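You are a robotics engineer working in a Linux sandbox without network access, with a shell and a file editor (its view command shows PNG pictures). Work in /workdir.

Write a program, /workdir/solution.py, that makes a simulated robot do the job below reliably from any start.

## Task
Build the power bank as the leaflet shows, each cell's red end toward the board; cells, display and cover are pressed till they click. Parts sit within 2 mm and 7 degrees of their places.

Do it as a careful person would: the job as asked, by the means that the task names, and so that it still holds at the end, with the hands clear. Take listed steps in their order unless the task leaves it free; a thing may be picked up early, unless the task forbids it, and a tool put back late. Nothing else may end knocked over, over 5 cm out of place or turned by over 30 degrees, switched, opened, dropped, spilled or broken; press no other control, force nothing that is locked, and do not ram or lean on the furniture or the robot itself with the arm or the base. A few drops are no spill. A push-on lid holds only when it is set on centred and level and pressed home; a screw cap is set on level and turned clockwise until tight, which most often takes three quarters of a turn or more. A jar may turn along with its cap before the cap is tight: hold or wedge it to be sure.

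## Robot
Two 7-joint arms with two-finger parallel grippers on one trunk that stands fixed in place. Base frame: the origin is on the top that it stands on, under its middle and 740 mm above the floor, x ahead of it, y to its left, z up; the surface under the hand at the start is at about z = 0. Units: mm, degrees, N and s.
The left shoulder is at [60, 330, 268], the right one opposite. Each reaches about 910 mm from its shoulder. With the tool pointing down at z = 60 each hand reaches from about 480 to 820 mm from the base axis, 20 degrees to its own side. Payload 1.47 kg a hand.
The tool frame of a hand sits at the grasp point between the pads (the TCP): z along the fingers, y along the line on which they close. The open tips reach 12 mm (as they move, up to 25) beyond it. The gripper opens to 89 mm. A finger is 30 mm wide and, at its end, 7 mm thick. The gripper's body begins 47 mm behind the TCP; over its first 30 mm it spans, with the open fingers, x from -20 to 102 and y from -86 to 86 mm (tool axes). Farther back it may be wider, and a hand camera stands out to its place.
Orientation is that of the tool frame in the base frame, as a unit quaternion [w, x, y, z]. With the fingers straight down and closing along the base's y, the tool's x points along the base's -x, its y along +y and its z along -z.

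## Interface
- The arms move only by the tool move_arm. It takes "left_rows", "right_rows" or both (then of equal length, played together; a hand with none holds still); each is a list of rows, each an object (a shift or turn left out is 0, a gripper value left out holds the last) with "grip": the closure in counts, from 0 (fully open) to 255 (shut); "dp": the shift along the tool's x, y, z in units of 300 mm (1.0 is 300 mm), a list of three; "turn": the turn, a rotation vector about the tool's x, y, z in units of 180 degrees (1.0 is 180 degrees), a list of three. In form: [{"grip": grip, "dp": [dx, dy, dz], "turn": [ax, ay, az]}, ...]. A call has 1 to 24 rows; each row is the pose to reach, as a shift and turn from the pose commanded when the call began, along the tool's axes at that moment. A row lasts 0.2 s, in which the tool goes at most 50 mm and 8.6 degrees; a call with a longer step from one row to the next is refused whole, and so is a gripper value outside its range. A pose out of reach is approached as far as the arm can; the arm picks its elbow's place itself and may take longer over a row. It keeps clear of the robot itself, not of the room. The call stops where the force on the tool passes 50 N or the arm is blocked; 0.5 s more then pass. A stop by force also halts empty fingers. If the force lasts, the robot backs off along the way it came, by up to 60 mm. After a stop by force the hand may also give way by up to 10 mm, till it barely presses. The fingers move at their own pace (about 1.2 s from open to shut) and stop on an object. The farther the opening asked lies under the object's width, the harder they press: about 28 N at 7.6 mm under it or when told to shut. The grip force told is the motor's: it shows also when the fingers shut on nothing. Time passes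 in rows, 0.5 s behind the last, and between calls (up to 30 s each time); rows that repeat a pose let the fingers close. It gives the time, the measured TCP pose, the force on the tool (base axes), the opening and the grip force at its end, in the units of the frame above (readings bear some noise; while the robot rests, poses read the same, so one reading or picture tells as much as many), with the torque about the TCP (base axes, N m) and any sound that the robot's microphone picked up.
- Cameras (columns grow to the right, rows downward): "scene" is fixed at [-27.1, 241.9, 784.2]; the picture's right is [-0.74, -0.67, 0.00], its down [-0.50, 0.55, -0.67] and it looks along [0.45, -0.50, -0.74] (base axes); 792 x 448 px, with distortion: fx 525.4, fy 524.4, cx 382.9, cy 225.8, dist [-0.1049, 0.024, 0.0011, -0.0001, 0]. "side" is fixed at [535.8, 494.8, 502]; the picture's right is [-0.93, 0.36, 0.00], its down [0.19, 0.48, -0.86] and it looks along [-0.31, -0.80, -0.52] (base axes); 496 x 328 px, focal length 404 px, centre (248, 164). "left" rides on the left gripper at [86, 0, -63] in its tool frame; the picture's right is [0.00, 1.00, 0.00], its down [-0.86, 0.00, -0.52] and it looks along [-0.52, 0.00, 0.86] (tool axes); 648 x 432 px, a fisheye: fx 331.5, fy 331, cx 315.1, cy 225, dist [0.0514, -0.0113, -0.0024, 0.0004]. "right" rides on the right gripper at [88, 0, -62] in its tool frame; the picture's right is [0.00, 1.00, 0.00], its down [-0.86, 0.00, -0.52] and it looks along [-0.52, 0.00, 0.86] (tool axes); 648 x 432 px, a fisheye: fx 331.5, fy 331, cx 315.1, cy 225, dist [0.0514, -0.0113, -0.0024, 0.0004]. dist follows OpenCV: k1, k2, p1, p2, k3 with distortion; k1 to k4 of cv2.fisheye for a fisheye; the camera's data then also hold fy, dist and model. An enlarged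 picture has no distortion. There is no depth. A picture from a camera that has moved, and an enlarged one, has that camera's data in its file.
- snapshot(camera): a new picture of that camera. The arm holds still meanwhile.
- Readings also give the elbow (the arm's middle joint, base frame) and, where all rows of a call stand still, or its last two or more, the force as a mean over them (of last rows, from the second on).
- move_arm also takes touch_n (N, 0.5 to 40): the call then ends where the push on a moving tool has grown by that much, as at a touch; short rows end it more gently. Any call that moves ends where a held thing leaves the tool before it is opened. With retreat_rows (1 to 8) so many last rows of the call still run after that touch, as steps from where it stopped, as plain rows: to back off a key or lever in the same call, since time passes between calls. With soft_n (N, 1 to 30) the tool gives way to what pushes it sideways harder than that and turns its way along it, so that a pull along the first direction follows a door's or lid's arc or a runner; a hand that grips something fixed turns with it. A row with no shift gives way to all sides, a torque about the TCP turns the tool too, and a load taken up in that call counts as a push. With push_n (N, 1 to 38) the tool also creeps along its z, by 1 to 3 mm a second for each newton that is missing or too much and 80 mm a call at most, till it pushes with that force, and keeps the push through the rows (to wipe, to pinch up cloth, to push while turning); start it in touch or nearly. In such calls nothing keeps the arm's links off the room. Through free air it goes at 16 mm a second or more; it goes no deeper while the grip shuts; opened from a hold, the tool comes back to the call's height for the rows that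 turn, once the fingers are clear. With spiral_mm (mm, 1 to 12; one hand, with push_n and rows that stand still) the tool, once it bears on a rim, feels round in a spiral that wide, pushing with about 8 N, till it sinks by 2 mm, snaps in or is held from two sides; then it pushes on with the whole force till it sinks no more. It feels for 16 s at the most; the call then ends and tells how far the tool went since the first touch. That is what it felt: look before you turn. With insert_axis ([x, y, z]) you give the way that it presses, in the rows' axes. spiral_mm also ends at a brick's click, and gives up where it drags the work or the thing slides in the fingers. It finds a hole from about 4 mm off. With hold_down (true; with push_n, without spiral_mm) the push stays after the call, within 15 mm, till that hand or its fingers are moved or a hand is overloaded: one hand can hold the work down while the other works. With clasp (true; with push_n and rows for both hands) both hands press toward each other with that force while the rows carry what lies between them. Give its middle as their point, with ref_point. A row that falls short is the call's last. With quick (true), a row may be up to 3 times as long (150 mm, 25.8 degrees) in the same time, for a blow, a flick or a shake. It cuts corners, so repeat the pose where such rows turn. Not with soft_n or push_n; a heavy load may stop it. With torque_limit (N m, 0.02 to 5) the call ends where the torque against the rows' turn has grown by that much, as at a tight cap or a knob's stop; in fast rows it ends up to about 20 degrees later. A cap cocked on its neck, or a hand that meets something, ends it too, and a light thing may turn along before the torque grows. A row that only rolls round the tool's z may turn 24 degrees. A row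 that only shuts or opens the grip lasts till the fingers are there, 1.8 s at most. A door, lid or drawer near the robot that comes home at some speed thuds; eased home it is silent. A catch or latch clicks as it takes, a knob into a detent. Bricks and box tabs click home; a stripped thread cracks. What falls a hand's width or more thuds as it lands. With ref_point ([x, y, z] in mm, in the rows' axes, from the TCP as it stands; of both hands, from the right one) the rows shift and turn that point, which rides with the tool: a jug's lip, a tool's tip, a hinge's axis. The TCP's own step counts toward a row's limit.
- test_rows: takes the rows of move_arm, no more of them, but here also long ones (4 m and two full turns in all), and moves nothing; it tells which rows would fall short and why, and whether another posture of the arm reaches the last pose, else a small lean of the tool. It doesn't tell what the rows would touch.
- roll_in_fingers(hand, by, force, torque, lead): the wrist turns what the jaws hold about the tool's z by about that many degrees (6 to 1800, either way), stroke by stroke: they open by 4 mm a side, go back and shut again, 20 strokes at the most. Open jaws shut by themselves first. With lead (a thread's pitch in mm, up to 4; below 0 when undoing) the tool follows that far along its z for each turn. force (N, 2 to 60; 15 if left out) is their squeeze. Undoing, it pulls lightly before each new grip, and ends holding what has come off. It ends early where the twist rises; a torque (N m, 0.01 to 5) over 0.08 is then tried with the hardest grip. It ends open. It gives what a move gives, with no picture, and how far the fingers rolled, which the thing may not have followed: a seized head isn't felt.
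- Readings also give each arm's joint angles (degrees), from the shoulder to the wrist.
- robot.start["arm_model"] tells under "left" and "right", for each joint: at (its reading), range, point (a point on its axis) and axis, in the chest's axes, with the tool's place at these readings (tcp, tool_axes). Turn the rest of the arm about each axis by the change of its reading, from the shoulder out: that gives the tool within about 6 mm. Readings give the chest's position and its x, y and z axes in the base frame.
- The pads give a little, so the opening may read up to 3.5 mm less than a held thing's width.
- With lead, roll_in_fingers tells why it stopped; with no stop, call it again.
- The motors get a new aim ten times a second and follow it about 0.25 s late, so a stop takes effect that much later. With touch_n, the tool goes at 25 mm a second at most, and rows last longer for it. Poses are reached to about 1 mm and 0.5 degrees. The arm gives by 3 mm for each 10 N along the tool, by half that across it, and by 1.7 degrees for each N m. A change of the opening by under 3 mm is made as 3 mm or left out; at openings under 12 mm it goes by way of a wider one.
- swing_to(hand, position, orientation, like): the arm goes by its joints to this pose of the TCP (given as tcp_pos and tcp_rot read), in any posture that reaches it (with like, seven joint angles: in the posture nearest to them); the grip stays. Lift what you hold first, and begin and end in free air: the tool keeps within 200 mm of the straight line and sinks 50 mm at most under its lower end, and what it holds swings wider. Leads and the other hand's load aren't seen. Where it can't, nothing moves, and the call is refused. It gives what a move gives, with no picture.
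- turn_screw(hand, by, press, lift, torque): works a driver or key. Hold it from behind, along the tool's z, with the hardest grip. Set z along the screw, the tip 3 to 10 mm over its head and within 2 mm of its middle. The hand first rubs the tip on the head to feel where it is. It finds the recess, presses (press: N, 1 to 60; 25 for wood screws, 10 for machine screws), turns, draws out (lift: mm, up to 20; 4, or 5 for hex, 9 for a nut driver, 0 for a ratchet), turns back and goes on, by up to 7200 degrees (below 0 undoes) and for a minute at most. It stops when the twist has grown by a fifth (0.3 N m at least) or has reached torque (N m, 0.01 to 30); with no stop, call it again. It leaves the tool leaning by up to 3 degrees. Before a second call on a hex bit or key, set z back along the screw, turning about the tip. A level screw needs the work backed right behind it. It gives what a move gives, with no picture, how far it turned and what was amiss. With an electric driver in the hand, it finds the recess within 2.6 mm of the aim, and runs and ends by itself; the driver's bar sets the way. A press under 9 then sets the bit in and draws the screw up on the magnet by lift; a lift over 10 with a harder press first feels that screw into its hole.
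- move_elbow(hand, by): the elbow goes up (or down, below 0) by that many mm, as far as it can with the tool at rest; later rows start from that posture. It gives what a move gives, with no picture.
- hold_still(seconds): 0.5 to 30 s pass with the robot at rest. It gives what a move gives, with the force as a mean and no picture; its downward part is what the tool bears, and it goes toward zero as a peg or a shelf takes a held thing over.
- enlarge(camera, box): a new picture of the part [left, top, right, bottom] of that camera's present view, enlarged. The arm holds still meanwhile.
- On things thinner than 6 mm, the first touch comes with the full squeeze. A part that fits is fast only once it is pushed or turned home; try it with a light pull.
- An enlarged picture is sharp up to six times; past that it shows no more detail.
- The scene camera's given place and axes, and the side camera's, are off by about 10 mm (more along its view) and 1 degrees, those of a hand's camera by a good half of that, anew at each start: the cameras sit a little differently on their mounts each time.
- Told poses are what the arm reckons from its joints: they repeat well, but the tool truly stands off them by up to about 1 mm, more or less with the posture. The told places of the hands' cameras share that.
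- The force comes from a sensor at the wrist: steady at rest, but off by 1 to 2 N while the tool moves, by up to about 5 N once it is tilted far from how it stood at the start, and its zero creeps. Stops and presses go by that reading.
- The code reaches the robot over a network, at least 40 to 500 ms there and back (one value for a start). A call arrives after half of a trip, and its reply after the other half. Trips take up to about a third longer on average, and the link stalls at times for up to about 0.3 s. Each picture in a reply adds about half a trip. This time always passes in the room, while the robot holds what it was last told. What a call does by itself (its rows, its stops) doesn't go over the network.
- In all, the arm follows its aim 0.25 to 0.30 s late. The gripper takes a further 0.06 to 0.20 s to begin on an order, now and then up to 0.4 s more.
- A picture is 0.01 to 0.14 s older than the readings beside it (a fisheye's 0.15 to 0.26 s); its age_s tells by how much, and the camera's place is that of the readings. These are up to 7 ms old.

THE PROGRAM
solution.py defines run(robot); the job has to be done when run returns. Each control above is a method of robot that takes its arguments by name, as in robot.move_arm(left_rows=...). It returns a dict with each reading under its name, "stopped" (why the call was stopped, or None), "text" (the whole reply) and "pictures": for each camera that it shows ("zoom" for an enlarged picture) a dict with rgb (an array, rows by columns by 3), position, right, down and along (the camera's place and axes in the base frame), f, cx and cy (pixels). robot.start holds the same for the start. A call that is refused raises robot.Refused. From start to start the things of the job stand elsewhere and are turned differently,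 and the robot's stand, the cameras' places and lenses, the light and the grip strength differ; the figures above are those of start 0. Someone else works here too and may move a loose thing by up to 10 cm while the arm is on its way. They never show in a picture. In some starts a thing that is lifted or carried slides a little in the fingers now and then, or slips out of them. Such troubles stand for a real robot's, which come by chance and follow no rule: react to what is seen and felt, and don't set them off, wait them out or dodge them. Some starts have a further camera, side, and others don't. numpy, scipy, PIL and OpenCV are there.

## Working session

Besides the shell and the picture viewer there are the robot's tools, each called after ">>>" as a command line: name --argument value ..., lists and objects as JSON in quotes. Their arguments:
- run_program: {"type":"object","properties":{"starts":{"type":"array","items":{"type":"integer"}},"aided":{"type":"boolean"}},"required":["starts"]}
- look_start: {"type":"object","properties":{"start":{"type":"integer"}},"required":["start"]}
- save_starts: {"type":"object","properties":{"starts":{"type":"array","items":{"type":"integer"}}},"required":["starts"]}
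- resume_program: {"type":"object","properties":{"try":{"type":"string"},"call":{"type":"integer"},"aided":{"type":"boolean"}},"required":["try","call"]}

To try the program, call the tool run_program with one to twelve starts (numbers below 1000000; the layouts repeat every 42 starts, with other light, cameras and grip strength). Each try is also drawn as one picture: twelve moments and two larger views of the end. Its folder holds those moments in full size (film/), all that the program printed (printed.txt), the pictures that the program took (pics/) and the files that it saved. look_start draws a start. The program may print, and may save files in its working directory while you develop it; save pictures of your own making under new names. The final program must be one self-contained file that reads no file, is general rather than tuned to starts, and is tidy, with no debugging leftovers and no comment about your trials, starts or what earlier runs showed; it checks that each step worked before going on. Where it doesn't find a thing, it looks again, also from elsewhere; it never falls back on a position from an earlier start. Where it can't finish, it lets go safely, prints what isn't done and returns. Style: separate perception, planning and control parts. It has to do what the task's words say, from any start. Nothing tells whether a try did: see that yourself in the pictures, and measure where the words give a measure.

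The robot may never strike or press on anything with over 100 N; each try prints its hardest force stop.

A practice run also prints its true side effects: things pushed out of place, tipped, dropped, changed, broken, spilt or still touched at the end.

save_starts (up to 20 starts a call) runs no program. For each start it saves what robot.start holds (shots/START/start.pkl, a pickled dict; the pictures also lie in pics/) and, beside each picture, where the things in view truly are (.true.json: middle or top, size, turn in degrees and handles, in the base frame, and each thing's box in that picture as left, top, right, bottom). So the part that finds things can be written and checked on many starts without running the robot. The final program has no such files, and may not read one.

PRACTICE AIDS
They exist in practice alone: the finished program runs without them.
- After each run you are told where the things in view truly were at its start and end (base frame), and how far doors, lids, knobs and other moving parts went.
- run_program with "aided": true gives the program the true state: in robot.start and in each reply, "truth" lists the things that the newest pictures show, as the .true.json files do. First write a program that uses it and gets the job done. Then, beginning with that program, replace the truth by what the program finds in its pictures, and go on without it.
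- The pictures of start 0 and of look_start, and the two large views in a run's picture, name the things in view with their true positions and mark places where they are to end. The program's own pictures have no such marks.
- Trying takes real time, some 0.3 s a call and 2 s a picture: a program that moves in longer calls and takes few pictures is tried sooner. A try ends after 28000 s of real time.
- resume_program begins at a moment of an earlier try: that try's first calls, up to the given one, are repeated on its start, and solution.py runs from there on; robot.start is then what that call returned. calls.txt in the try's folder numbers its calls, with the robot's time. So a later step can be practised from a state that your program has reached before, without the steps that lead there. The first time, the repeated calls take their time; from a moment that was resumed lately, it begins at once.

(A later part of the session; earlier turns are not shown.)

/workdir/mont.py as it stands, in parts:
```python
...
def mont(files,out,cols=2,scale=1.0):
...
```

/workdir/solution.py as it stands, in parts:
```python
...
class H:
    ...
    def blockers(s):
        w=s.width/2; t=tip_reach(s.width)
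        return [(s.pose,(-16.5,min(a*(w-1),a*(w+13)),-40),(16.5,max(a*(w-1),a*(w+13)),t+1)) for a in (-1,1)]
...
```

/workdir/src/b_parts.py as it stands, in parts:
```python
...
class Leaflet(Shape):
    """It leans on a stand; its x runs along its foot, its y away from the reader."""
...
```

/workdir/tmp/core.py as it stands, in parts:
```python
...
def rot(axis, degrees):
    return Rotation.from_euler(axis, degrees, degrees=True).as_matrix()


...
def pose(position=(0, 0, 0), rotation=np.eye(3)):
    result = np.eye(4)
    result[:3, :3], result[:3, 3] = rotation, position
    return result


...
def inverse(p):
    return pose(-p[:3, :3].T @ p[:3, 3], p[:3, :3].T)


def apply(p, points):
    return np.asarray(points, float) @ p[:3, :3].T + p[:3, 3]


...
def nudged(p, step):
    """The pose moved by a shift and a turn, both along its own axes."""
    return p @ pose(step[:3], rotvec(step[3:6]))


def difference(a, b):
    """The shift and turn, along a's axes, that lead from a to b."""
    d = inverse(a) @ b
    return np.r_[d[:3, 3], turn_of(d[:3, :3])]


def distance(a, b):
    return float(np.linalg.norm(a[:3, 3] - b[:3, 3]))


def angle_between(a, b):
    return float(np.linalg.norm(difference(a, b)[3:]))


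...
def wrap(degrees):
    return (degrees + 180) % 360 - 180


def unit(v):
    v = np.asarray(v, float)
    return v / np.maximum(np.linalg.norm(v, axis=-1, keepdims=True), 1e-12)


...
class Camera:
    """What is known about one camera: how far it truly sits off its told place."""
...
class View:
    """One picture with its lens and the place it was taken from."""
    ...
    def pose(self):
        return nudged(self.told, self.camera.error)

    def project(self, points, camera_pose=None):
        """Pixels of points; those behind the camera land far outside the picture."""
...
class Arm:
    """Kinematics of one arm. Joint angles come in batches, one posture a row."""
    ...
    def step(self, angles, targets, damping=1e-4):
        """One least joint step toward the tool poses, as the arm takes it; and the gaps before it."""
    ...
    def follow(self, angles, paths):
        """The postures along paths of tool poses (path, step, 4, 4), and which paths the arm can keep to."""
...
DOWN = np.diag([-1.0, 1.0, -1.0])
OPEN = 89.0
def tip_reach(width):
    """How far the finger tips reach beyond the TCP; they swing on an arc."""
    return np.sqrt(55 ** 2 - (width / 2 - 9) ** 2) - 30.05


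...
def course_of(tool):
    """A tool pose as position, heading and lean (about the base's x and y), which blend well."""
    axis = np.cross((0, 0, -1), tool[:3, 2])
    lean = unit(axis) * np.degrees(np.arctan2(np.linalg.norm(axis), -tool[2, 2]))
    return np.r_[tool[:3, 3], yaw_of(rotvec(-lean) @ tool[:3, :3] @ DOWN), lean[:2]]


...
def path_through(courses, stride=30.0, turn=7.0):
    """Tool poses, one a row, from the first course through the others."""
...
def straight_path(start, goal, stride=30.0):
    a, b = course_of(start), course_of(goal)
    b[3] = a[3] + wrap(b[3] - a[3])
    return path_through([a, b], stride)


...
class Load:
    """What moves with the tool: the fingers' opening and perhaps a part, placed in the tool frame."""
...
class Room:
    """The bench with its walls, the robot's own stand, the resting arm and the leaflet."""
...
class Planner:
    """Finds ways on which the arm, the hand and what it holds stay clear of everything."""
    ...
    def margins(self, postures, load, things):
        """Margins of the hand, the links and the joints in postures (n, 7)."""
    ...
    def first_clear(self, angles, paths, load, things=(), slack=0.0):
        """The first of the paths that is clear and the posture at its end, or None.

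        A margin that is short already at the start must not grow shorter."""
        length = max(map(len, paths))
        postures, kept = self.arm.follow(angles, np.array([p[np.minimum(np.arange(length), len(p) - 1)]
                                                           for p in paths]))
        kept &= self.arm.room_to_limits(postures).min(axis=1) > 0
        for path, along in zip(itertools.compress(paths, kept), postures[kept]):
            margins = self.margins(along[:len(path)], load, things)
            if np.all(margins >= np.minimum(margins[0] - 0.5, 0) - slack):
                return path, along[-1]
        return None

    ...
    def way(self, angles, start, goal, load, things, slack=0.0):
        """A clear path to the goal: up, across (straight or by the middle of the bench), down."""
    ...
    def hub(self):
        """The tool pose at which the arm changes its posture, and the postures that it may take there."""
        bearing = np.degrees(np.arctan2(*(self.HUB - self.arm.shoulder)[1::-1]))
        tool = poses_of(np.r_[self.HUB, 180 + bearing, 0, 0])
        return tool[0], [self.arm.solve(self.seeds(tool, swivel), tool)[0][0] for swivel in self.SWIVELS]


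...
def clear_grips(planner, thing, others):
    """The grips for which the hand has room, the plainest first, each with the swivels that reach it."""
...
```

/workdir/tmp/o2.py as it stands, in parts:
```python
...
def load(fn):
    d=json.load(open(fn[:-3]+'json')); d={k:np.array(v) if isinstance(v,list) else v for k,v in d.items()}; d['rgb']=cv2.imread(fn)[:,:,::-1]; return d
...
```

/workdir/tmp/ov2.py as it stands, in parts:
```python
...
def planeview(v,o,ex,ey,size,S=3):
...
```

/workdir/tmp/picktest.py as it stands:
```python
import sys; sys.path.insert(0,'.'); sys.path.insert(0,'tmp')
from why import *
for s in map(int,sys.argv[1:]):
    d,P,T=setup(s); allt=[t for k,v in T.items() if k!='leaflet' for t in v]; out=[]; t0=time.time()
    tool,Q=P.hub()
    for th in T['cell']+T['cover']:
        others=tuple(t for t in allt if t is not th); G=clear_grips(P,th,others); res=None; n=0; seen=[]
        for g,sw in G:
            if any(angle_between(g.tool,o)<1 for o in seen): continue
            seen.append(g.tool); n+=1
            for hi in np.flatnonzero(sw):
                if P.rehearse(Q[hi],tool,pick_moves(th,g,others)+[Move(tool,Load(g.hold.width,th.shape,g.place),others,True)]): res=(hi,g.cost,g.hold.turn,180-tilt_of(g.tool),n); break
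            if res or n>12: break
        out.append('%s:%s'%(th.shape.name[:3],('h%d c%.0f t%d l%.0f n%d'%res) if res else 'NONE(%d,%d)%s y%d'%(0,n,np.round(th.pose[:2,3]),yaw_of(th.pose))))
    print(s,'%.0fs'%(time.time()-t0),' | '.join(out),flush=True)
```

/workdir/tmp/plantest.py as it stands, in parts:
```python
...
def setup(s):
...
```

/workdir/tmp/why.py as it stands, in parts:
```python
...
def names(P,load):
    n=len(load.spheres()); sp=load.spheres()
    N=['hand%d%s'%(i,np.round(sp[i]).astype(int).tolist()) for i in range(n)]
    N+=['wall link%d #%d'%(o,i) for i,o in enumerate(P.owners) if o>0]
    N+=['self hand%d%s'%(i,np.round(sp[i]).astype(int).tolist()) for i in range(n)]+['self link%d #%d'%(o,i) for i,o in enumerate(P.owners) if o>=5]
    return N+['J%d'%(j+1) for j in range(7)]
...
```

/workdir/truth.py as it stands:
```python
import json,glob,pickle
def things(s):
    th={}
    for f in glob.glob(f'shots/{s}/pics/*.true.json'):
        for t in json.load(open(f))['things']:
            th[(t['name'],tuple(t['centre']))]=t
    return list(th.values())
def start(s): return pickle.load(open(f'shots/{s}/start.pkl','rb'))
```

```bash
cd /workdir && cat > tmp/why2.py <<'EOF'
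import sys; sys.path.insert(0,'.'); sys.path.insert(0,'tmp')
from why import *
s,x,y=map(int,sys.argv[1:4])
d,P,T=setup(s); allt=[t for k,v in T.items() if k!='leaflet' for t in v]
th=min(allt,key=lambda t:np.hypot(*(t.pose[:2,3]-(x,y)))); others=tuple(t for t in allt if t is not th)
tool,Q=P.hub(); seen=[]
for g,sw in clear_grips(P,th,others):
    if any(angle_between(g.tool,o)<1 for o in seen): continue
    seen.append(g.tool); print(g.cost,course_of(g.tool),sw)
    L=Load(g.opening); N=names(P,L)
    for hi in range(5):
        a=course_of(tool); b=course_of(g.hover); e=course_of(g.tool); b[3]=e[3]=a[3]+wrap(b[3]-a[3])
        path=path_through([a,b,e]); q,k=P.arm.follow(Q[hi],path[None]); m=P.margins(q[0],L,others); i=np.unravel_index(m.argmin(),m.shape)
        print('   ',hi,k,q[0,-1].round(),N[i[1]],m.min().round(),'at',i[0],len(path), '| end',N[m[-1].argmin()],m[-1].min().round())
    if len(seen)>3: break
EOF
python3 tmp/why2.py 17 557 -402; python3 tmp/why2.py 9 71 -202
```

```text
14.0 [ 553.8 -402.3   31.   -99.3    8.5   -9.5] [False  True False  True False]
    0 [ True] [   4.   22.  -14.  128.   35.   27. -120.] wall link5 #22 -4.0 at 15 18 | end hand21[-15, -22, 25, 0] 0.0
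    1 [False] [  32.   29.  -42.  125.   54.   36. -132.] wall link3 #14 -5.0 at 7 18 | end hand21[-15, -22, 25, 0] 0.0
    2 [ True] [ -25.   22.   14.  129.   13.   23. -104.] wall link3 #15 -32.0 at 17 18 | end wall link3 #15 -32.0
    3 [ True] [ 105.  -45. -117.  125.  -53.   36.  -58.] wall link3 #15 -161.0 at 17 18 | end wall link3 #15 -161.0
    4 [ True] [-45.  25.  33. 129.  -7.  22. -90.] wall link3 #15 -71.0 at 17 18 | end wall link3 #15 -71.0
27.0 [ 551.4 -401.    30.4 -100.    -2.6  -14.8] [False  True False  True False]
    0 [ True] [  3.  19. -10. 136.  12.  10. -97.] hand29[15, -19, 25, 0] 0.0 at 16 17 | end hand29[15, -19, 25, 0] 0.0
    1 [False] [  27.   23.  -31.  134.   40.   14. -118.] wall link3 #14 0.0 at 7 17 | end hand29[15, -19, 25, 0] 0.0
    2 [ True] [-23.  20.  13. 135. -20.  11. -72.] wall link3 #15 -27.0 at 16 17 | end wall link3 #15 -27.0
    3 [False] [ 114.  -35. -125.  130.  -66.   27.  -41.] wall link3 #15 -122.0 at 16 17 | end wall link3 #15 -122.0
    4 [False] [-45.  24.  32. 133. -44.  16. -55.] wall link3 #15 -68.0 at 16 17 | end wall link3 #15 -68.0
18.0 [  68.8 -199.7   31.7  -46.   -21.6  -20.8] [ True  True  True  True False]
    0 [ True] [ 73. -24.  41. 175.   3.  51. -29.] wall link2 #13 -20.0 at 12 17 | end hand9[15, 22, 25, 0] 2.0
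    1 [ True] [ 99. -19.   8. 175. -14.  52. -17.] wall link3 #14 -27.0 at 8 17 | end hand9[15, 22, 25, 0] 2.0
    2 [ True] [ 55. -35.  67. 174.  25.  55. -45.] wall link2 #13 -35.0 at 14 17 | end wall link2 #13 -1.0
    3 [ True] [126. -20. -24. 174. -27.  55.  -7.] wall link3 #14 -43.0 at 7 17 | end hand9[15, 22, 25, 0] 2.0
    4 [ True] [ 49. -47.  79. 173.  39.  62. -56.] wall link2 #13 -50.0 at 14 17 | end wall link2 #13 -26.0
18.0 [  68.8 -199.7   31.7  134.   -21.6  -20.8] [ True  True  True False False]
    0 [False] [ 50. -44.  77. 173.  37.  60. 126.] wall link2 #13 -47.0 at 14 17 | end wall link2 #13 -20.0
    1 [False] [ 72. -24.  43. 175.   5.  51. 150.] wall link3 #14 -20.0 at 9 17 | end hand21[-15, -22, 25, 0] 2.0
    2 [False] [ 45. -74.  91. 170.  58.  82. 108.] wall link2 #13 -66.0 at 16 17 | end wall link2 #13 -66.0
    3 [False] [ 96. -19.  12. 175. -12.  52. 162.] wall link3 #14 -33.0 at 7 17 | end hand21[-15, -22, 25, 0] 2.0
    4 [False] [ 45. -90.  94. 168.  65.  96. 102.] wall link2 #13 -74.0 at 16 17 | end wall link2 #13 -74.0
21.200000000000003 [  53.7 -184.1   31.9  -46.   -14.4  -13.9] [False False False  True False]
    0 [ True] [ 79. -31.  36. 179.  12.  46. -36.] wall link2 #13 -57.0 at 12 16 | end wall link2 #13 -9.0
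    1 [ True] [101. -27.   5. 179. -10.  46. -21.] wall link3 #14 -51.0 at 9 16 | end J4 -2.0
    2 [ True] [ 63. -41.  61. 177.  35.  52. -51.] wall link2 #13 -74.0 at 13 16 | end wall link2 #13 -35.0
    3 [False] [124. -28. -26. 178. -30.  50.  -8.] wall link3 #14 -61.0 at 7 16 | end J4 -1.0
    4 [ True] [ 55. -51.  73. 176.  48.  60. -61.] wall link2 #13 -82.0 at 13 16 | end wall link2 #13 -55.0
24.0 [  67.8 -198.7   31.1  -46.   -28.8  -27.8] [ True  True  True  True  True]
    0 [ True] [ 64.  -9.  48. 167. -10.  57. -16.] wall link5 #22 -25.0 at 13 17 | end hand9[15, 22, 25, 0] 1.0
    1 [ True] [ 98.  -6.  13. 167. -16.  58. -11.] wall link5 #22 -25.0 at 13 17 | end hand9[15, 22, 25, 0] 1.0
    2 [ True] [ 39. -26.  81. 167.  13.  57. -34.] wall link5 #22 -25.0 at 13 17 | end hand9[15, 22, 25, 0] 1.0
    3 [False] [129.  -7. -20. 166. -20.  59.  -7.] wall link5 #22 -25.0 at 13 17 | end hand9[15, 22, 25, 0] 1.0
    4 [ True] [ 36. -42.  91. 166.  31.  63. -49.] wall link5 #22 -25.0 at 13 17 | end hand9[15, 22, 25, 0] 1.0
```

```bash
cd /workdir && sed -i 's/np.minimum(margins\[0\] - 0.5, 0) - slack/np.minimum(margins[0], 0) - 0.5 - slack/' src/g_plan.py && cat > src/i_hand.py <<'EOF'


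# ======================================================================== control

class Trouble(Exception):
    """Something didn't go as planned; the step begins again with a fresh look."""


class Hand:
    """One hand with its camera: its last readings, its moves and its pictures."""

    def __init__(self, robot, side):
        self.robot, self.side = robot, side
        self.camera, self.clicks = Camera(), 0
        self._read(robot.start)
        self.lens = View(robot.snapshot(camera=side)['pictures'][side], self.camera)
        self.mount = inverse(self.pose) @ self.lens.told

    def _read(self, reply):
        w, x, y, z = reply[self.side + '_tcp_rot']
        self.pose = pose(reply[self.side + '_tcp_pos'], Rotation.from_quat((x, y, z, w)).as_matrix())
        self.angles = np.array(reply[self.side + '_joint angles'], float)
        self.force = np.array(reply[self.side + '_wrist_force'], float)
        self.width, self.stopped = reply[self.side + '_width'], reply['stopped']
        self.clicks += any(word in str(reply.get('heard')) for word in ('snap', 'click'))

    def _call(self, control, **arguments):
        try:
            self._read(control(**arguments))
        except self.robot.Refused as refusal:
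            raise Trouble(f'the robot refused a move: {refusal}') from None

    def _rows(self, rows, **options):
        self._call(self.robot.move_arm, **{self.side + '_rows': rows}, **options)

    def run(self, path, **options):
        """Go along tool poses that begin at the present one; tells whether nothing stopped the hand."""
        for first in range(1, len(path), 24):
            goals = path[first:first + 24]
            steps = [difference(self.pose, goal) for goal in goals]
            self._rows([{'dp': (step[:3] / 300).tolist(), 'turn': (step[3:] / 180).tolist()} for step in steps],
                       **options)
            if self.stopped or distance(self.pose, goals[-1]) > 8 or angle_between(self.pose, goals[-1]) > 4:
                return False
        return True

    def straight(self, goal, stride=20.0, **options):
        return self.run(straight_path(self.pose, goal, stride), **options)

    def set_width(self, width):
        self._rows([{'grip': int(np.clip(round(255 * (1 - width / OPEN)), 0, 255))}])

    def swing(self, tool, angles):
        x, y, z, w = Rotation.from_matrix(tool[:3, :3]).as_quat().tolist()
        self._call(self.robot.swing_to, hand=self.side, position=tool[:3, 3].tolist(),
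                   orientation=[w, x, y, z], like=angles.tolist())

    def _view(self, picture):
        view, half, tip = View(picture, self.camera), self.width / 2, tip_reach(self.width)
        for sign in (-1, 1):
            for inner, outer, low, high in ((-1, 13, -40, tip + 1), (-1, 36, -60, tip - 30)):
                ys = sorted((sign * (half + inner), sign * (half + outer)))
                view.blockers.append((self.pose, (-16.5, ys[0], low), (16.5, ys[1], high)))
        view.blockers.append((self.pose, (-21, -60, -120), (21, 60, -44)))
        return view

    def snapshot(self):
        return self._view(self.robot.snapshot(camera=self.side)['pictures'][self.side])

    def zoom(self, points, margin=6.0):
        """An enlarged picture round some points, which has 'margin' mm to spare; None if they're out of view."""
        eye = nudged(self.pose @ self.mount, self.camera.error)
        pixels = self.lens.project(points, eye)
        spare = margin * self.lens.focal[0] / np.linalg.norm(np.mean(points, axis=0) - eye[:3, 3])
        low, high = np.maximum(pixels.min(axis=0) - spare, 0), np.minimum(pixels.max(axis=0) + spare, self.lens.size)
        if np.any(high - low < 8):
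            return None
        size = np.minimum(max(108, *(high - low)), self.lens.size)
        corner = np.clip((low + high - size) / 2, 0, self.lens.size - size)
        box = np.r_[corner, corner + size].tolist()
        return self._view(self.robot.enlarge(camera=self.side, box=box)['pictures']['zoom'])


def park(hand, arm):
    """Raise the hand that isn't needed and swing it out to its own side."""
    begin = course_of(hand.pose)
    away = begin[:2] - arm.shoulder[:2]
    bearing, goal = np.degrees(np.arctan2(away[1], away[0])), 25.0
    courses = [begin, np.r_[begin[:2] - 40 * unit(away), max(begin[2], 380), begin[3:]]]
    for share in (0.33, 0.67, 1):
        turn = share * (goal - bearing)
        radius = (1 - share) * (np.linalg.norm(away) - 40) + share * 330
        place = arm.shoulder + rot('z', bearing + turn) @ (radius, 0, 0)
        courses.append(np.r_[place[:2], 400, begin[3] + turn, 0, 0])
    return hand.run(path_through(courses))
EOF
cat > dev.py <<'EOF'


import pickle
def vantage(arm, bearing, radius, z, lean):
    p = arm.shoulder + rot('z', bearing) @ (radius, 0, 0)
    return pose((p[0], p[1], z), rot('z', bearing + 180) @ DOWN @ rot('y', lean))
def run(robot):
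    L, A = Hand(robot, 'left'), Hand(robot, 'right'); la, arm = Arm(robot.start, 'left'), Arm(robot.start, 'right')
    print('park', park(L, la), L.angles.round())
    P = Planner(arm, Room(arm.shoulder, la.shoulder)); out = []
    for v in [(45, 340, 300, 0), (50, 380, 320, 35), (25, 340, 320, 45), (0, 340, 320, 40), (0, 340, 300, 0)]:
        for slack in (0, 8, 20, 40):
            f = P.way(A.angles, A.pose, vantage(arm, *v), Load(A.width), (), slack)
            if f: break
        if not f: print('no way', v); continue
        ok = A.run(f[0]); print(v, slack, len(f[0]), ok, A.angles.round(), (A.angles - f[1]).round(), A.stopped)
        out.append((robot.snapshot(camera='right')['pictures']['right'], A.pose, A.width))
        if v[0] == 25:
            out.append((robot.enlarge(camera='right', box=[108, 130, 540, 432])['pictures']['zoom'], A.pose, A.width))
    pickle.dump(out, open('survey.pkl', 'wb'))
EOF
cat > build.sh <<'EOF'
cat src/[a-i]_*.py > tmp/core.py; cat src/[a-z]_*.py > tmp/full.py
if [ "$1" = final ]; then cp tmp/full.py solution.py; else cat tmp/full.py ${1:-dev.py} > solution.py; fi
python3 -m py_compile solution.py
EOF
sh build.sh; python3 tmp/picktest.py 17
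```

```text
17 2s cel:h0 c0 t0 l0 n1 | cel:h0 c12 t0 l20 n1 | cel:h4 c11 t0 l8 n1 | cel:NONE(0,2)[ 557. -402.] y80 | cov:h0 c0 t0 l0 n1
```

>>> run_program --starts '[0,5,9,16,17,26]'

```text
start 0: the program ran to its end; ended at 27 s after 16 calls; force stops 0; side effects: none; picture: runs/018_start0/film.png
truly, at the start (base frame, mm): power bank case middle [273.0, -187.0, 10.0], turned 33.0 degrees; charger board middle [332.0, 69.0, 14.0], turned -74.0 degrees; purple cell middle [475.0, -428.0, 9.0], turned -163.0 degrees; purple cell middle [198.0, -352.0, 9.0], turned 13.0 degrees; purple cell middle [362.0, -451.0, 9.0], turned -157.0 degrees; purple cell middle [506.0, -304.0, 9.0], turned -94.0 degrees; charge display middle [404.0, 89.0, 14.0], turned -74.0 degrees; power bank cover middle [407.0, -145.0, 10.0], turned -95.0 degrees; cell mat middle [399.0, -323.0, 4.0], turned -90.0 degrees; black work mat middle [358.0, -141.0, 2.0], turned -95.0 degrees; small parts mat middle [365.0, 78.0, 5.0], turned -74.0 degrees; power bank leaflet middle [631.0, -164.0, 133.0], turned -89.0 degrees; scrap tray middle [399.0, 213.0, 11.0], turned -90.0 degrees
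truly, at the end (base frame, mm): power bank case middle [273.0, -187.0, 10.0], turned 33.0 degrees; charger board middle [332.0, 69.0, 14.0], turned -74.0 degrees; purple cell middle [475.0, -428.0, 9.0], turned -163.0 degrees; purple cell middle [198.0, -352.0, 9.0], turned 13.0 degrees; purple cell middle [362.0, -451.0, 9.0], turned -157.0 degrees; purple cell middle [506.0, -304.0, 9.0], turned -94.0 degrees; charge display middle [404.0, 89.0, 14.0], turned -74.0 degrees; power bank cover middle [407.0, -145.0, 10.0], turned -95.0 degrees; cell mat middle [399.0, -323.0, 4.0], turned -90.0 degrees; power bank leaflet middle [631.0, -164.0, 133.0], turned -89.0 degrees; black work mat middle [358.0, -141.0, 2.0], turned -95.0 degrees; phone cover middle [369.0, 398.0, 29.0], turned -90.0 degrees; blue battery middle [429.0, 590.0, 14.0], turned -90.0 degrees; green parts mat middle [389.0, 590.0, 5.0], turned -90.0 degrees; orange phone leaflet middle [633.0, 398.0, 133.0], turned -90.0 degrees
park True [   9.  -30.  -24.  114.  -12.   94. -118.]
(45, 340, 300, 0) 0 34 True [ 10. -31.  28. 130.  14.  78. -14.] [ 0.  0. -0. -0. -0.  0.  1.] None
(50, 380, 320, 35) 0 26 True [ 18. -51.  26. 152.  37.  45. -27.] [-0. -0.  0.  0.  0. -0. -0.] None
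(25, 340, 320, 45) 0 7 True [  6. -66.  18. 166.  34.  37. -24.] [ 0. -0. -0.  0.  0. -0. -0.] None
(0, 340, 320, 40) 0 6 True [-16. -62.  14. 162.  24.  41. -18.] [-0.  0. -0. -0.  0.  0. -0.] None
(0, 340, 300, 0) 0 7 True [-25. -29.  20. 131.  10.  77.  -9.] [ 1.  0. -0.  0. -1. -0.  1.] None

start 5: the program ran to its end; ended at 28 s after 15 calls; force stops 0; side effects: none; picture: runs/018_start5/film.png
truly, at the start (base frame, mm): power bank case middle [436.0, -197.0, 10.0], turned -19.0 degrees; charger board middle [387.0, 81.0, 14.0], turned -99.0 degrees; purple cell middle [470.0, -44.0, 12.0], turned 156.0 degrees; purple cell middle [149.0, -394.0, 9.0], turned -45.0 degrees; purple cell middle [236.0, -289.0, 9.0], turned -68.0 degrees; purple cell middle [437.0, -393.0, 11.0], turned 52.0 degrees; charge display middle [460.0, 69.0, 14.0], turned -99.0 degrees; power bank cover middle [229.0, -149.0, 7.0], turned -96.0 degrees; small parts mat middle [420.0, 76.0, 5.0], turned -99.0 degrees; scrap tray middle [399.0, 213.0, 11.0], turned -90.0 degrees; cell mat middle [433.0, -334.0, 4.0], turned -99.0 degrees; black work mat middle [417.0, -133.0, 2.0], turned -88.0 degrees; power bank leaflet middle [652.0, -143.0, 133.0], turned -90.0 degrees; phone cover middle [369.0, 398.0, 29.0], turned -90.0 degrees; orange phone leaflet middle [633.0, 398.0, 133.0], turned -90.0 degrees
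truly, at the end (base frame, mm): power bank case middle [436.0, -197.0, 10.0], turned -19.0 degrees; charger board middle [387.0, 81.0, 14.0], turned -99.0 degrees; purple cell middle [470.0, -44.0, 12.0], turned 156.0 degrees; purple cell middle [149.0, -394.0, 9.0], turned -45.0 degrees; purple cell middle [236.0, -289.0, 9.0], turned -68.0 degrees; purple cell middle [437.0, -393.0, 11.0], turned 52.0 degrees; charge display middle [460.0, 69.0, 14.0], turned -99.0 degrees; power bank cover middle [229.0, -149.0, 7.0], turned -96.0 degrees; cell mat middle [433.0, -334.0, 4.0], turned -99.0 degrees; black work mat middle [417.0, -133.0, 2.0], turned -88.0 degrees; phone cover middle [369.0, 398.0, 29.0], turned -90.0 degrees; power bank leaflet middle [652.0, -143.0, 133.0], turned -90.0 degrees; blue battery middle [429.0, 590.0, 14.0], turned -90.0 degrees; green parts mat middle [389.0, 590.0, 5.0], turned -90.0 degrees; orange phone leaflet middle [633.0, 398.0, 133.0], turned -90.0 degrees
park True [   1.  -29.  -18.  114.   -9.   94. -137.]
(45, 340, 300, 0) 0 34 True [ 12. -31.  26. 130.  13.  78. -13.] [-0.  0.  0. -0. -0.  0.  0.] None
(50, 380, 320, 35) 8 17 True [ 22. -50.  24. 152.  33.  43. -25.] [ 1. -0. -1.  0. -0. -0.  0.] None
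(25, 340, 320, 45) 0 15 True [ 11. -65.  14. 166.  26.  34. -18.] [-0. -0.  0. -0. -0.  0.  0.] None
(0, 340, 320, 40) 0 6 True [-10. -61.   9. 162.  16.  39. -12.] [ 1.  0. -1.  0. -1. -0.  0.] None
(0, 340, 300, 0) 0 7 True [-17. -28.  14. 131.   7.  76.  -6.] [-1. -0.  1.  0.  0. -0. -0.] None

start 9: the program ran to its end; ended at 24 s after 15 calls; force stops 0; side effects: none; picture: runs/018_start9/film.png
truly, at the start (base frame, mm): power bank case middle [262.0, -138.0, 10.0], turned -90.0 degrees; charger board middle [285.0, 35.0, 14.0], turned -84.0 degrees; purple cell middle [165.0, -72.0, 9.0], turned 159.0 degrees; purple cell middle [265.0, -421.0, 9.0], turned -166.0 degrees; purple cell middle [71.0, -202.0, 9.0], turned -46.0 degrees; purple cell middle [159.0, -157.0, 9.0], turned 130.0 degrees; charge display middle [359.0, 43.0, 14.0], turned -84.0 degrees; power bank cover middle [377.0, -137.0, 10.0], turned 104.0 degrees; power bank leaflet middle [542.0, -93.0, 133.0], turned -90.0 degrees; cell mat middle [299.0, -323.0, 4.0], turned -90.0 degrees; small parts mat middle [319.0, 39.0, 5.0], turned -84.0 degrees; black work mat middle [304.0, -138.0, 2.0], turned -90.0 degrees; scrap tray middle [299.0, 213.0, 11.0], turned -90.0 degrees
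truly, at the end (base frame, mm): power bank case middle [262.0, -138.0, 10.0], turned -90.0 degrees; charger board middle [285.0, 35.0, 14.0], turned -84.0 degrees; purple cell middle [165.0, -72.0, 9.0], turned 159.0 degrees; purple cell middle [265.0, -421.0, 9.0], turned -166.0 degrees; purple cell middle [71.0, -202.0, 9.0], turned -46.0 degrees; purple cell middle [159.0, -157.0, 9.0], turned 130.0 degrees; charge display middle [359.0, 43.0, 14.0], turned -84.0 degrees; power bank cover middle [377.0, -137.0, 10.0], turned 104.0 degrees; cell mat middle [299.0, -323.0, 4.0], turned -90.0 degrees; power bank leaflet middle [542.0, -93.0, 133.0], turned -90.0 degrees; orange phone leaflet middle [533.0, 398.0, 133.0], turned -90.0 degrees; black work mat middle [304.0, -138.0, 2.0], turned -90.0 degrees; phone cover middle [269.0, 398.0, 29.0], turned -90.0 degrees; green parts mat middle [289.0, 590.0, 5.0], turned -90.0 degrees
park True [ -12.  -27.   -9.  114.   -4.   93. -139.]
(45, 340, 300, 0) 0 34 True [ 17. -30.  22. 130.  11.  78. -11.] [ 1.  1. -1. -0. -1.  0.  0.] None
(50, 380, 320, 35) 20 17 False [ 20. -49.  14. 148.  21.  57. -26.] [-6.  0. -7. -4. -8. 15. -4.] stopped in row 16 (right hand): the arm was blocked (forearm on something outside); the commanded pose is now the measured one
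(25, 340, 320, 45) 0 6 False [ 17. -50.  16. 149.  23.  57. -28.] [  5.  15.   2. -18.  -2.  23. -10.] stopped in row 2 (right hand): the arm was blocked; the commanded pose is now the measured one
(0, 340, 320, 40) 0 10 True [-10. -61.   8. 162.  15.  39. -11.] [ 1.  0. -1.  0. -1. -0.  1.] None
(0, 340, 300, 0) 0 7 True [-16. -28.  13. 131.   6.  77.  -6.] [-1. -0.  1. -0.  0. -0.  0.] None

start 16: the program ran to its end; ended at 30 s after 15 calls; force stops 0; side effects: none; picture: runs/018_start16/film.png
truly, at the start (base frame, mm): power bank case middle [155.0, -72.0, 9.0], turned -15.0 degrees; charger board middle [263.0, 80.0, 14.0], turned -93.0 degrees; purple cell middle [116.0, -207.0, 9.0], turned 78.0 degrees; purple cell middle [264.0, -452.0, 9.0], turned 157.0 degrees; purple cell middle [249.0, -357.0, 12.0], turned -179.0 degrees; purple cell middle [278.0, -259.0, 12.0], turned 107.0 degrees; charge display middle [337.0, 76.0, 14.0], turned -93.0 degrees; power bank cover middle [346.0, -146.0, 10.0], turned 87.0 degrees; cell mat middle [259.0, -319.0, 4.0], turned -91.0 degrees; power bank leaflet middle [517.0, -179.0, 133.0], turned -96.0 degrees; black work mat middle [266.0, -134.0, 2.0], turned -91.0 degrees; small parts mat middle [297.0, 78.0, 5.0], turned -93.0 degrees; scrap tray middle [299.0, 213.0, 11.0], turned -90.0 degrees
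truly, at the end (base frame, mm): power bank case middle [155.0, -72.0, 9.0], turned -15.0 degrees; charger board middle [263.0, 80.0, 14.0], turned -93.0 degrees; purple cell middle [116.0, -207.0, 9.0], turned 78.0 degrees; purple cell middle [264.0, -452.0, 9.0], turned 157.0 degrees; purple cell middle [249.0, -357.0, 12.0], turned -179.0 degrees; purple cell middle [278.0, -259.0, 12.0], turned 107.0 degrees; charge display middle [337.0, 76.0, 14.0], turned -93.0 degrees; power bank cover middle [346.0, -146.0, 10.0], turned 87.0 degrees; power bank leaflet middle [517.0, -179.0, 133.0], turned -96.0 degrees; cell mat middle [259.0, -319.0, 4.0], turned -91.0 degrees; orange phone leaflet middle [533.0, 398.0, 133.0], turned -90.0 degrees; black work mat middle [266.0, -134.0, 2.0], turned -91.0 degrees; phone cover middle [269.0, 398.0, 29.0], turned -90.0 degrees; blue battery middle [329.0, 590.0, 14.0], turned -90.0 degrees; green parts mat middle [289.0, 590.0, 5.0], turned -90.0 degrees
park True [  10.  -30.  -24.  114.  -12.   94. -117.]
(45, 340, 300, 0) 0 34 True [ 17. -30.  22. 130.  11.  78. -11.] [ 1.  0. -1. -0. -0.  0.  0.] None
(50, 380, 320, 35) 20 17 False [ 19. -48.  13. 148.  20.  58. -26.] [-6.  1. -8. -5. -8. 17. -5.] stopped in row 15 (right hand): the arm was blocked (forearm on something outside); the commanded pose is now the measured one
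(25, 340, 320, 45) 0 6 False [ 16. -50.  15. 148.  23.  58. -28.] [  4.  15.   2. -18.  -2.  24. -11.] stopped in row 2 (right hand): the arm was blocked (forearm on something outside); the commanded pose is now the measured one
(0, 340, 320, 40) 0 10 True [-10. -61.   9. 162.  16.  39. -12.] [ 1. -0. -1.  0. -1. -0.  0.] None
(0, 340, 300, 0) 0 7 True [-17. -28.  14. 131.   7.  77.  -6.] [-1. -0.  1. -0.  0.  0.  0.] None

start 17: the program ran to its end; ended at 23 s after 15 calls; force stops 0; side effects: none; picture: runs/018_start17/film.png
truly, at the start (base frame, mm): power bank case middle [325.0, -134.0, 10.0], turned 81.0 degrees; charger board middle [298.0, 36.0, 14.0], turned -70.0 degrees; purple cell middle [437.0, -56.0, 12.0], turned 22.0 degrees; purple cell middle [197.0, -276.0, 9.0], turned -168.0 degrees; purple cell middle [183.0, -200.0, 9.0], turned 104.0 degrees; purple cell middle [557.0, -402.0, 9.0], turned 80.0 degrees; charge display middle [368.0, 61.0, 14.0], turned -70.0 degrees; power bank cover middle [421.0, -252.0, 10.0], turned -76.0 degrees; power bank leaflet middle [601.0, -142.0, 133.0], turned -91.0 degrees; small parts mat middle [330.0, 48.0, 5.0], turned -70.0 degrees; cell mat middle [349.0, -323.0, 4.0], turned -90.0 degrees; black work mat middle [354.0, -138.0, 2.0], turned -90.0 degrees; scrap tray middle [349.0, 213.0, 11.0], turned -90.0 degrees; orange phone leaflet middle [583.0, 398.0, 133.0], turned -90.0 degrees
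truly, at the end (base frame, mm): power bank case middle [325.0, -134.0, 10.0], turned 81.0 degrees; charger board middle [298.0, 36.0, 14.0], turned -70.0 degrees; purple cell middle [437.0, -56.0, 12.0], turned 22.0 degrees; purple cell middle [197.0, -276.0, 9.0], turned -168.0 degrees; purple cell middle [183.0, -200.0, 9.0], turned 104.0 degrees; purple cell middle [557.0, -402.0, 9.0], turned 80.0 degrees; charge display middle [368.0, 61.0, 14.0], turned -70.0 degrees; power bank cover middle [421.0, -252.0, 10.0], turned -76.0 degrees; cell mat middle [349.0, -323.0, 4.0], turned -90.0 degrees; power bank leaflet middle [601.0, -142.0, 133.0], turned -91.0 degrees; black work mat middle [354.0, -138.0, 2.0], turned -90.0 degrees; phone cover middle [319.0, 398.0, 29.0], turned -90.0 degrees; orange phone leaflet middle [583.0, 398.0, 133.0], turned -90.0 degrees; green parts mat middle [339.0, 590.0, 5.0], turned -90.0 degrees
park True [ -20.  -27.   -4.  114.   -2.   92. -144.]
(45, 340, 300, 0) 0 34 True [-19. -45.  46. 129.  30.  86. -30.] [ 0. -0.  0.  0. -0. -0. -0.] None
(50, 380, 320, 35) 0 7 True [ -4. -62.  39. 149.  56.  60. -41.] [-0. -0.  0. -0. -0.  0.  0.] None
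(25, 340, 320, 45) 0 7 True [-12. -73.  30. 163.  56.  50. -40.] [-0.  0. -0.  0.  0.  0. -0.] None
(0, 340, 320, 40) 0 6 True [-33. -67.  26. 160.  44.  49. -32.] [-0. -0.  0. -0.  0.  0.  0.] None
(0, 340, 300, 0) 0 7 True [-48. -36.  37. 130.  20.  81. -20.] [-0. -0.  0. -0. -0. -0.  0.] None

start 26: the program ran to its end; ended at 29 s after 16 calls; force stops 0; side effects: none; picture: runs/018_start26/film.png
truly, at the start (base frame, mm): power bank case middle [362.0, -138.0, 10.0], turned -90.0 degrees; charger board middle [346.0, 60.0, 14.0], turned -108.0 degrees; purple cell middle [251.0, -174.0, 9.0], turned 122.0 degrees; purple cell middle [371.0, -484.0, 9.0], turned 13.0 degrees; purple cell middle [117.0, -165.0, 9.0], turned -3.0 degrees; purple cell middle [300.0, -256.0, 11.0], turned 59.0 degrees; charge display middle [417.0, 37.0, 14.0], turned -108.0 degrees; power bank cover middle [435.0, -119.0, 10.0], turned 93.0 degrees; power bank leaflet middle [647.0, -118.0, 133.0], turned -90.0 degrees; small parts mat middle [379.0, 49.0, 5.0], turned -108.0 degrees; black work mat middle [404.0, -138.0, 2.0], turned -90.0 degrees; cell mat middle [393.0, -372.0, 4.0], turned -108.0 degrees; scrap tray middle [399.0, 213.0, 11.0], turned -90.0 degrees
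truly, at the end (base frame, mm): power bank case middle [362.0, -138.0, 10.0], turned -90.0 degrees; charger board middle [346.0, 60.0, 14.0], turned -108.0 degrees; purple cell middle [251.0, -174.0, 9.0], turned 122.0 degrees; purple cell middle [371.0, -484.0, 9.0], turned 13.0 degrees; purple cell middle [117.0, -165.0, 9.0], turned -3.0 degrees; purple cell middle [300.0, -256.0, 11.0], turned 59.0 degrees; charge display middle [417.0, 37.0, 14.0], turned -108.0 degrees; power bank cover middle [435.0, -119.0, 10.0], turned 93.0 degrees; cell mat middle [393.0, -372.0, 4.0], turned -108.0 degrees; black work mat middle [404.0, -138.0, 2.0], turned -90.0 degrees; phone cover middle [369.0, 398.0, 29.0], turned -90.0 degrees; power bank leaflet middle [647.0, -118.0, 133.0], turned -90.0 degrees; blue battery middle [429.0, 590.0, 14.0], turned -90.0 degrees; green parts mat middle [389.0, 590.0, 5.0], turned -90.0 degrees; orange phone leaflet middle [633.0, 398.0, 133.0], turned -90.0 degrees
park True [  -0.  -28.  -17.  114.   -8.   94. -130.]
(45, 340, 300, 0) 0 34 True [ 13. -31.  25. 130.  13.  78. -13.] [ 0. -0. -0. -0. -0.  0. -0.] None
(50, 380, 320, 35) 8 26 True [ 20. -50.  25. 152.  34.  44. -25.] [-0. -0.  0.  0.  1.  0. -0.] None
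(25, 340, 320, 45) 0 15 True [ 11. -65.  14. 166.  27.  35. -19.] [ 0.  0. -0. -0. -0. -0. -0.] None
(0, 340, 320, 40) 0 6 True [-11. -61.  10. 162.  17.  39. -12.] [ 1.  0. -1. -0. -1.  0.  1.] None
(0, 340, 300, 0) 0 7 True [-19. -29.  15. 131.   7.  76.  -7.] [-1. -0.  1.  0.  0. -0. -0.] None
```

```bash
cd /workdir && cat > tmp/w3.py <<'EOF'
import sys; sys.path.insert(0,'.'); sys.path.insert(0,'tmp')
from why import *
d,P,T=setup(9); L=Load(88); N=names(P,L)
for q in ([20,-49,14,148,21,57,-26],[17,-50,16,149,23,57,-28],[19,-48,13,148,20,58,-26],[22,-50,24,152,33,43,-25],[11,-65,14,166,26,34,-18],[6,-66,18,166,34,37,-24]):
    m=P.margins(np.array([q],float),L,())[0]; o=np.argsort(m)[:3]; print(q,[(N[i],round(m[i])) for i in o])
import pickle
from mont import mont
D=pickle.load(open('runs/018_start0/survey.pkl','rb'))
mont([np.ascontiguousarray(p['rgb'][...,::-1]) for p,_,_ in D if p['rgb'].shape[0]==432],'tmp/a.png',2,1)
print([p['rgb'].shape for p,_,_ in D])
EOF
python3 tmp/w3.py; cat mont.py
```

```text
[20, -49, 14, 148, 21, 57, -26] [('wall link3 #14', -15), ('J4', 29), ('wall link3 #15', 37)]
[17, -50, 16, 149, 23, 57, -28] [('wall link3 #14', -6), ('J4', 28), ('wall link3 #15', 45)]
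[19, -48, 13, 148, 20, 58, -26] [('wall link3 #14', -12), ('J4', 29), ('wall link3 #15', 37)]
[22, -50, 24, 152, 33, 43, -25] [('wall link3 #14', -8), ('J4', 25), ('wall link2 #12', 40)]
[11, -65, 14, 166, 26, 34, -18] [('wall link3 #14', -2), ('J4', 11), ('wall link3 #15', 35)]
[6, -66, 18, 166, 34, 37, -24] [('J4', 11), ('wall link3 #14', 22), ('J2', 46)]
[(432, 648, 3), (432, 648, 3), (432, 648, 3), (648, 648, 3), (432, 648, 3), (432, 648, 3)]
import sys,cv2,numpy as np
def mont(files,out,cols=2,scale=1.0):
    ims=[cv2.imread(f) if isinstance(f,str) else f for f in files]
    ims=[cv2.resize(i,None,fx=scale,fy=scale,interpolation=cv2.INTER_AREA if scale<1 else cv2.INTER_CUBIC) for i in ims]
    h=max(i.shape[0] for i in ims); w=max(i.shape[1] for i in ims)
    rows=(len(ims)+cols-1)//cols
    M=np.zeros((rows*h,cols*w,3),np.uint8)
    for k,i in enumerate(ims):
        r,c=divmod(k,cols); M[r*h:r*h+i.shape[0],c*w:c*w+i.shape[1]]=i
    cv2.imwrite(out,M)
if __name__=='__main__':
    mont(sys.argv[4:],sys.argv[1],int(sys.argv[2]),float(sys.argv[3]))
```

View /workdir/tmp/a.png

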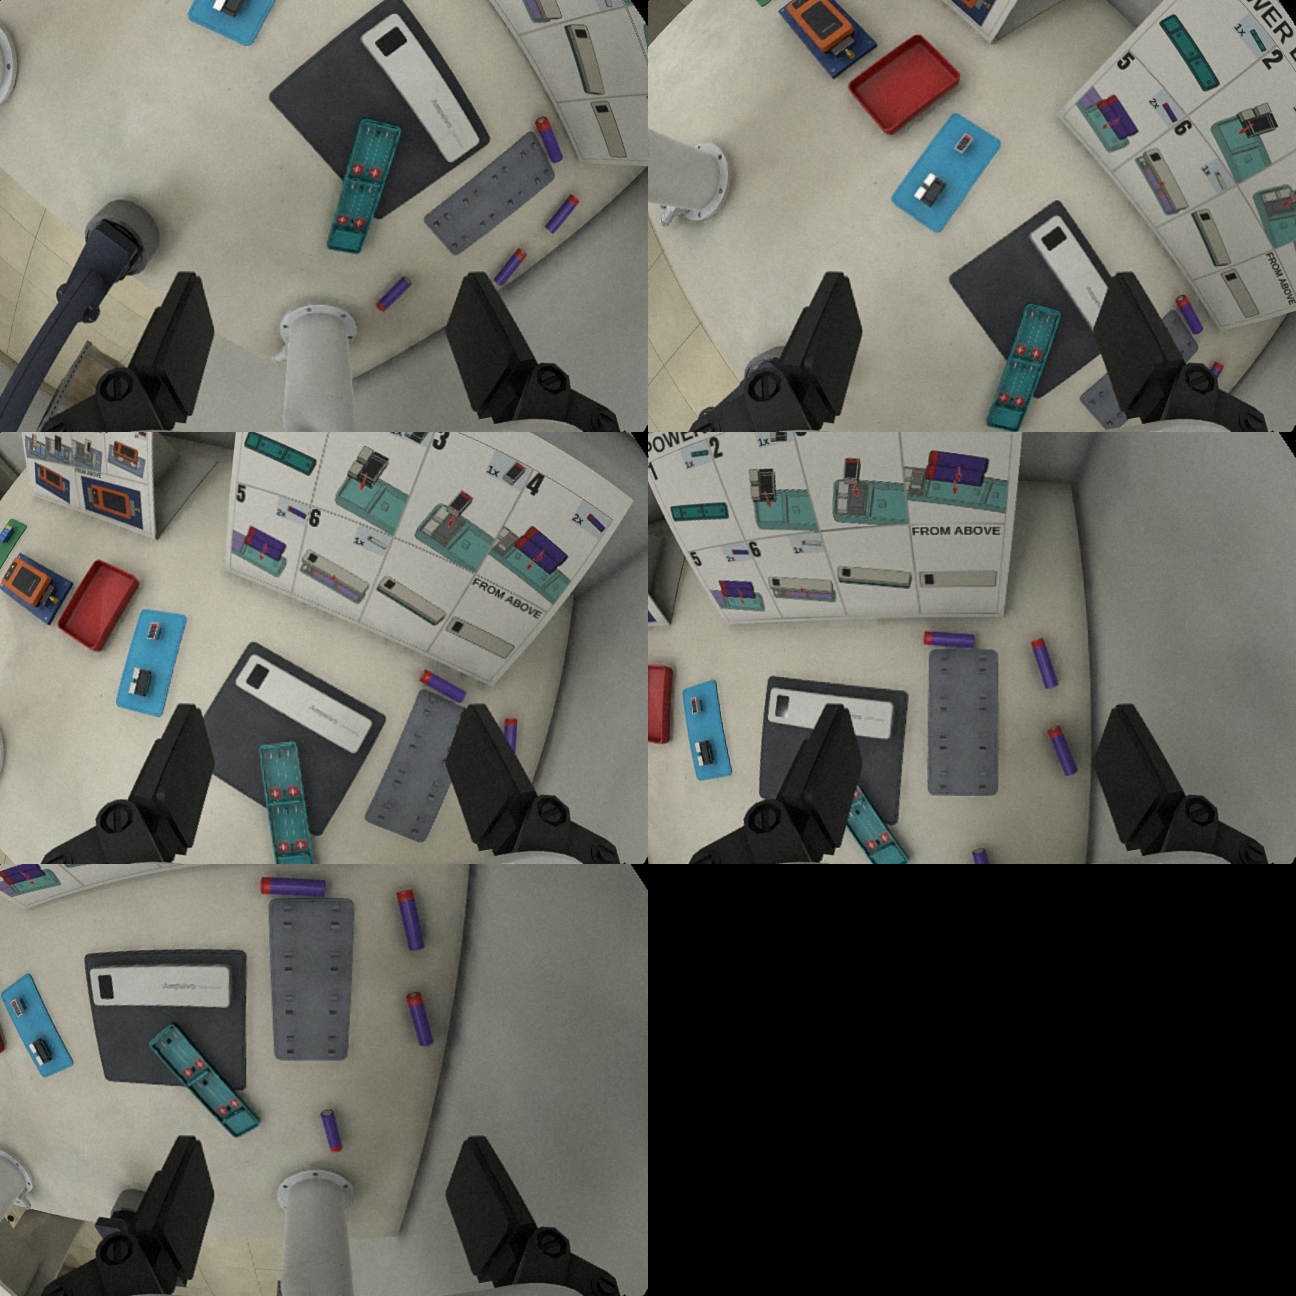

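View /workdir/runs/018_start9/film.png

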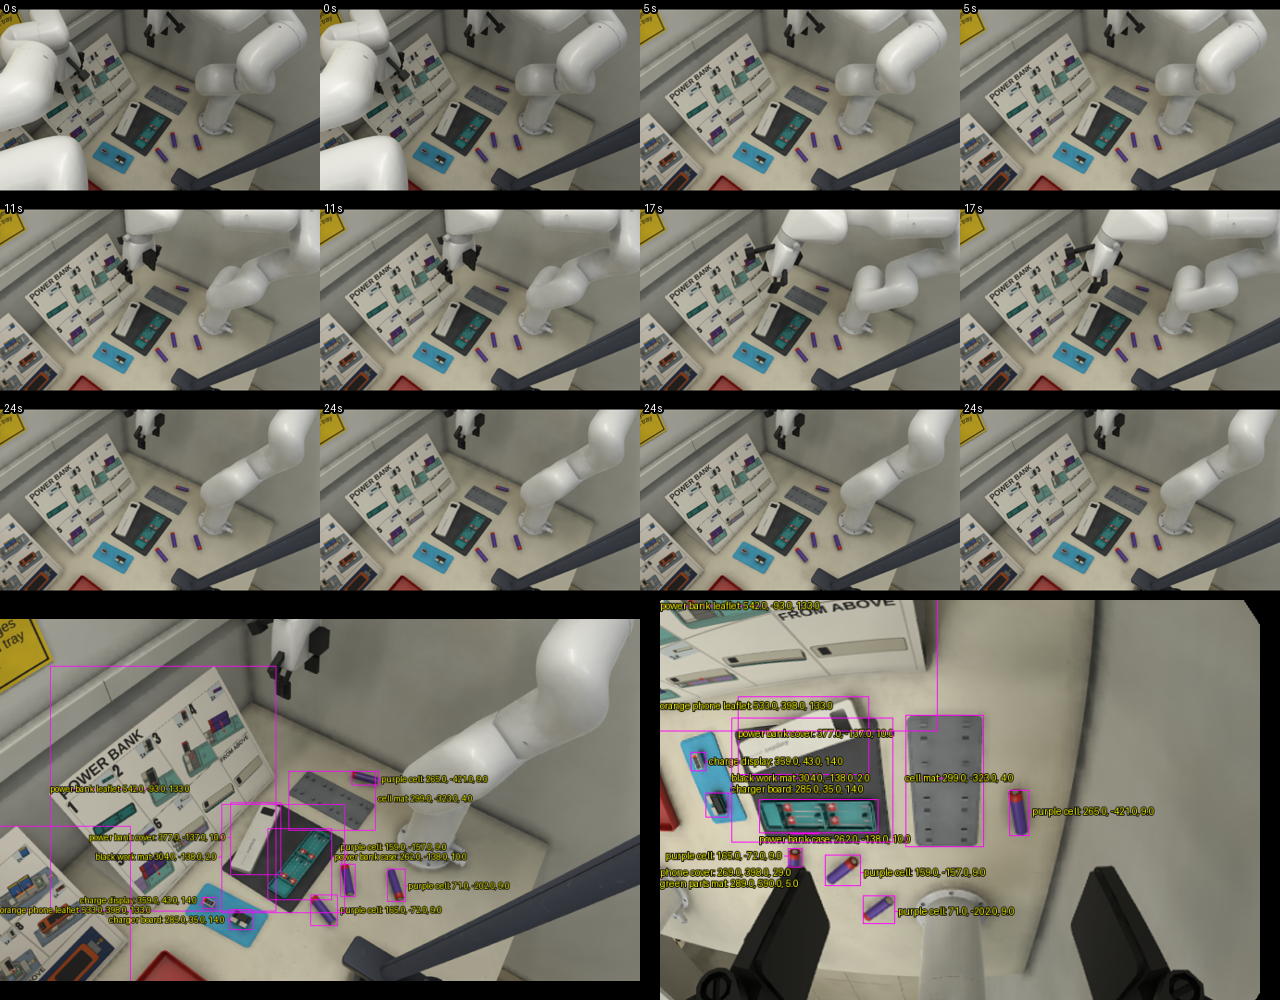

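```bash
cd /workdir && cat > tmp/leaf.py <<'EOF'
import sys; sys.path.insert(0,'.'); sys.path.insert(0,'tmp')
from plantest import *
from ov2 import planeview
from mont import mont
import pickle
ims=[]
for s in (0,5,9,16,17,26):
    d,P,T=setup(s); L=T['leaflet'][0].pose
    D=pickle.load(open(f'runs/018_start{s}/survey.pkl','rb')); v=View(D[2][0],Camera())
    ims.append(planeview(v,apply(L,Leaflet.FOOT),L[:3,0],-L[:3,:3]@Leaflet.UP,(-230,230,-340,20),1.4))
mont(ims,'tmp/a.png',2,1)
EOF
python3 tmp/leaf.py
```

```text
(no output)
```

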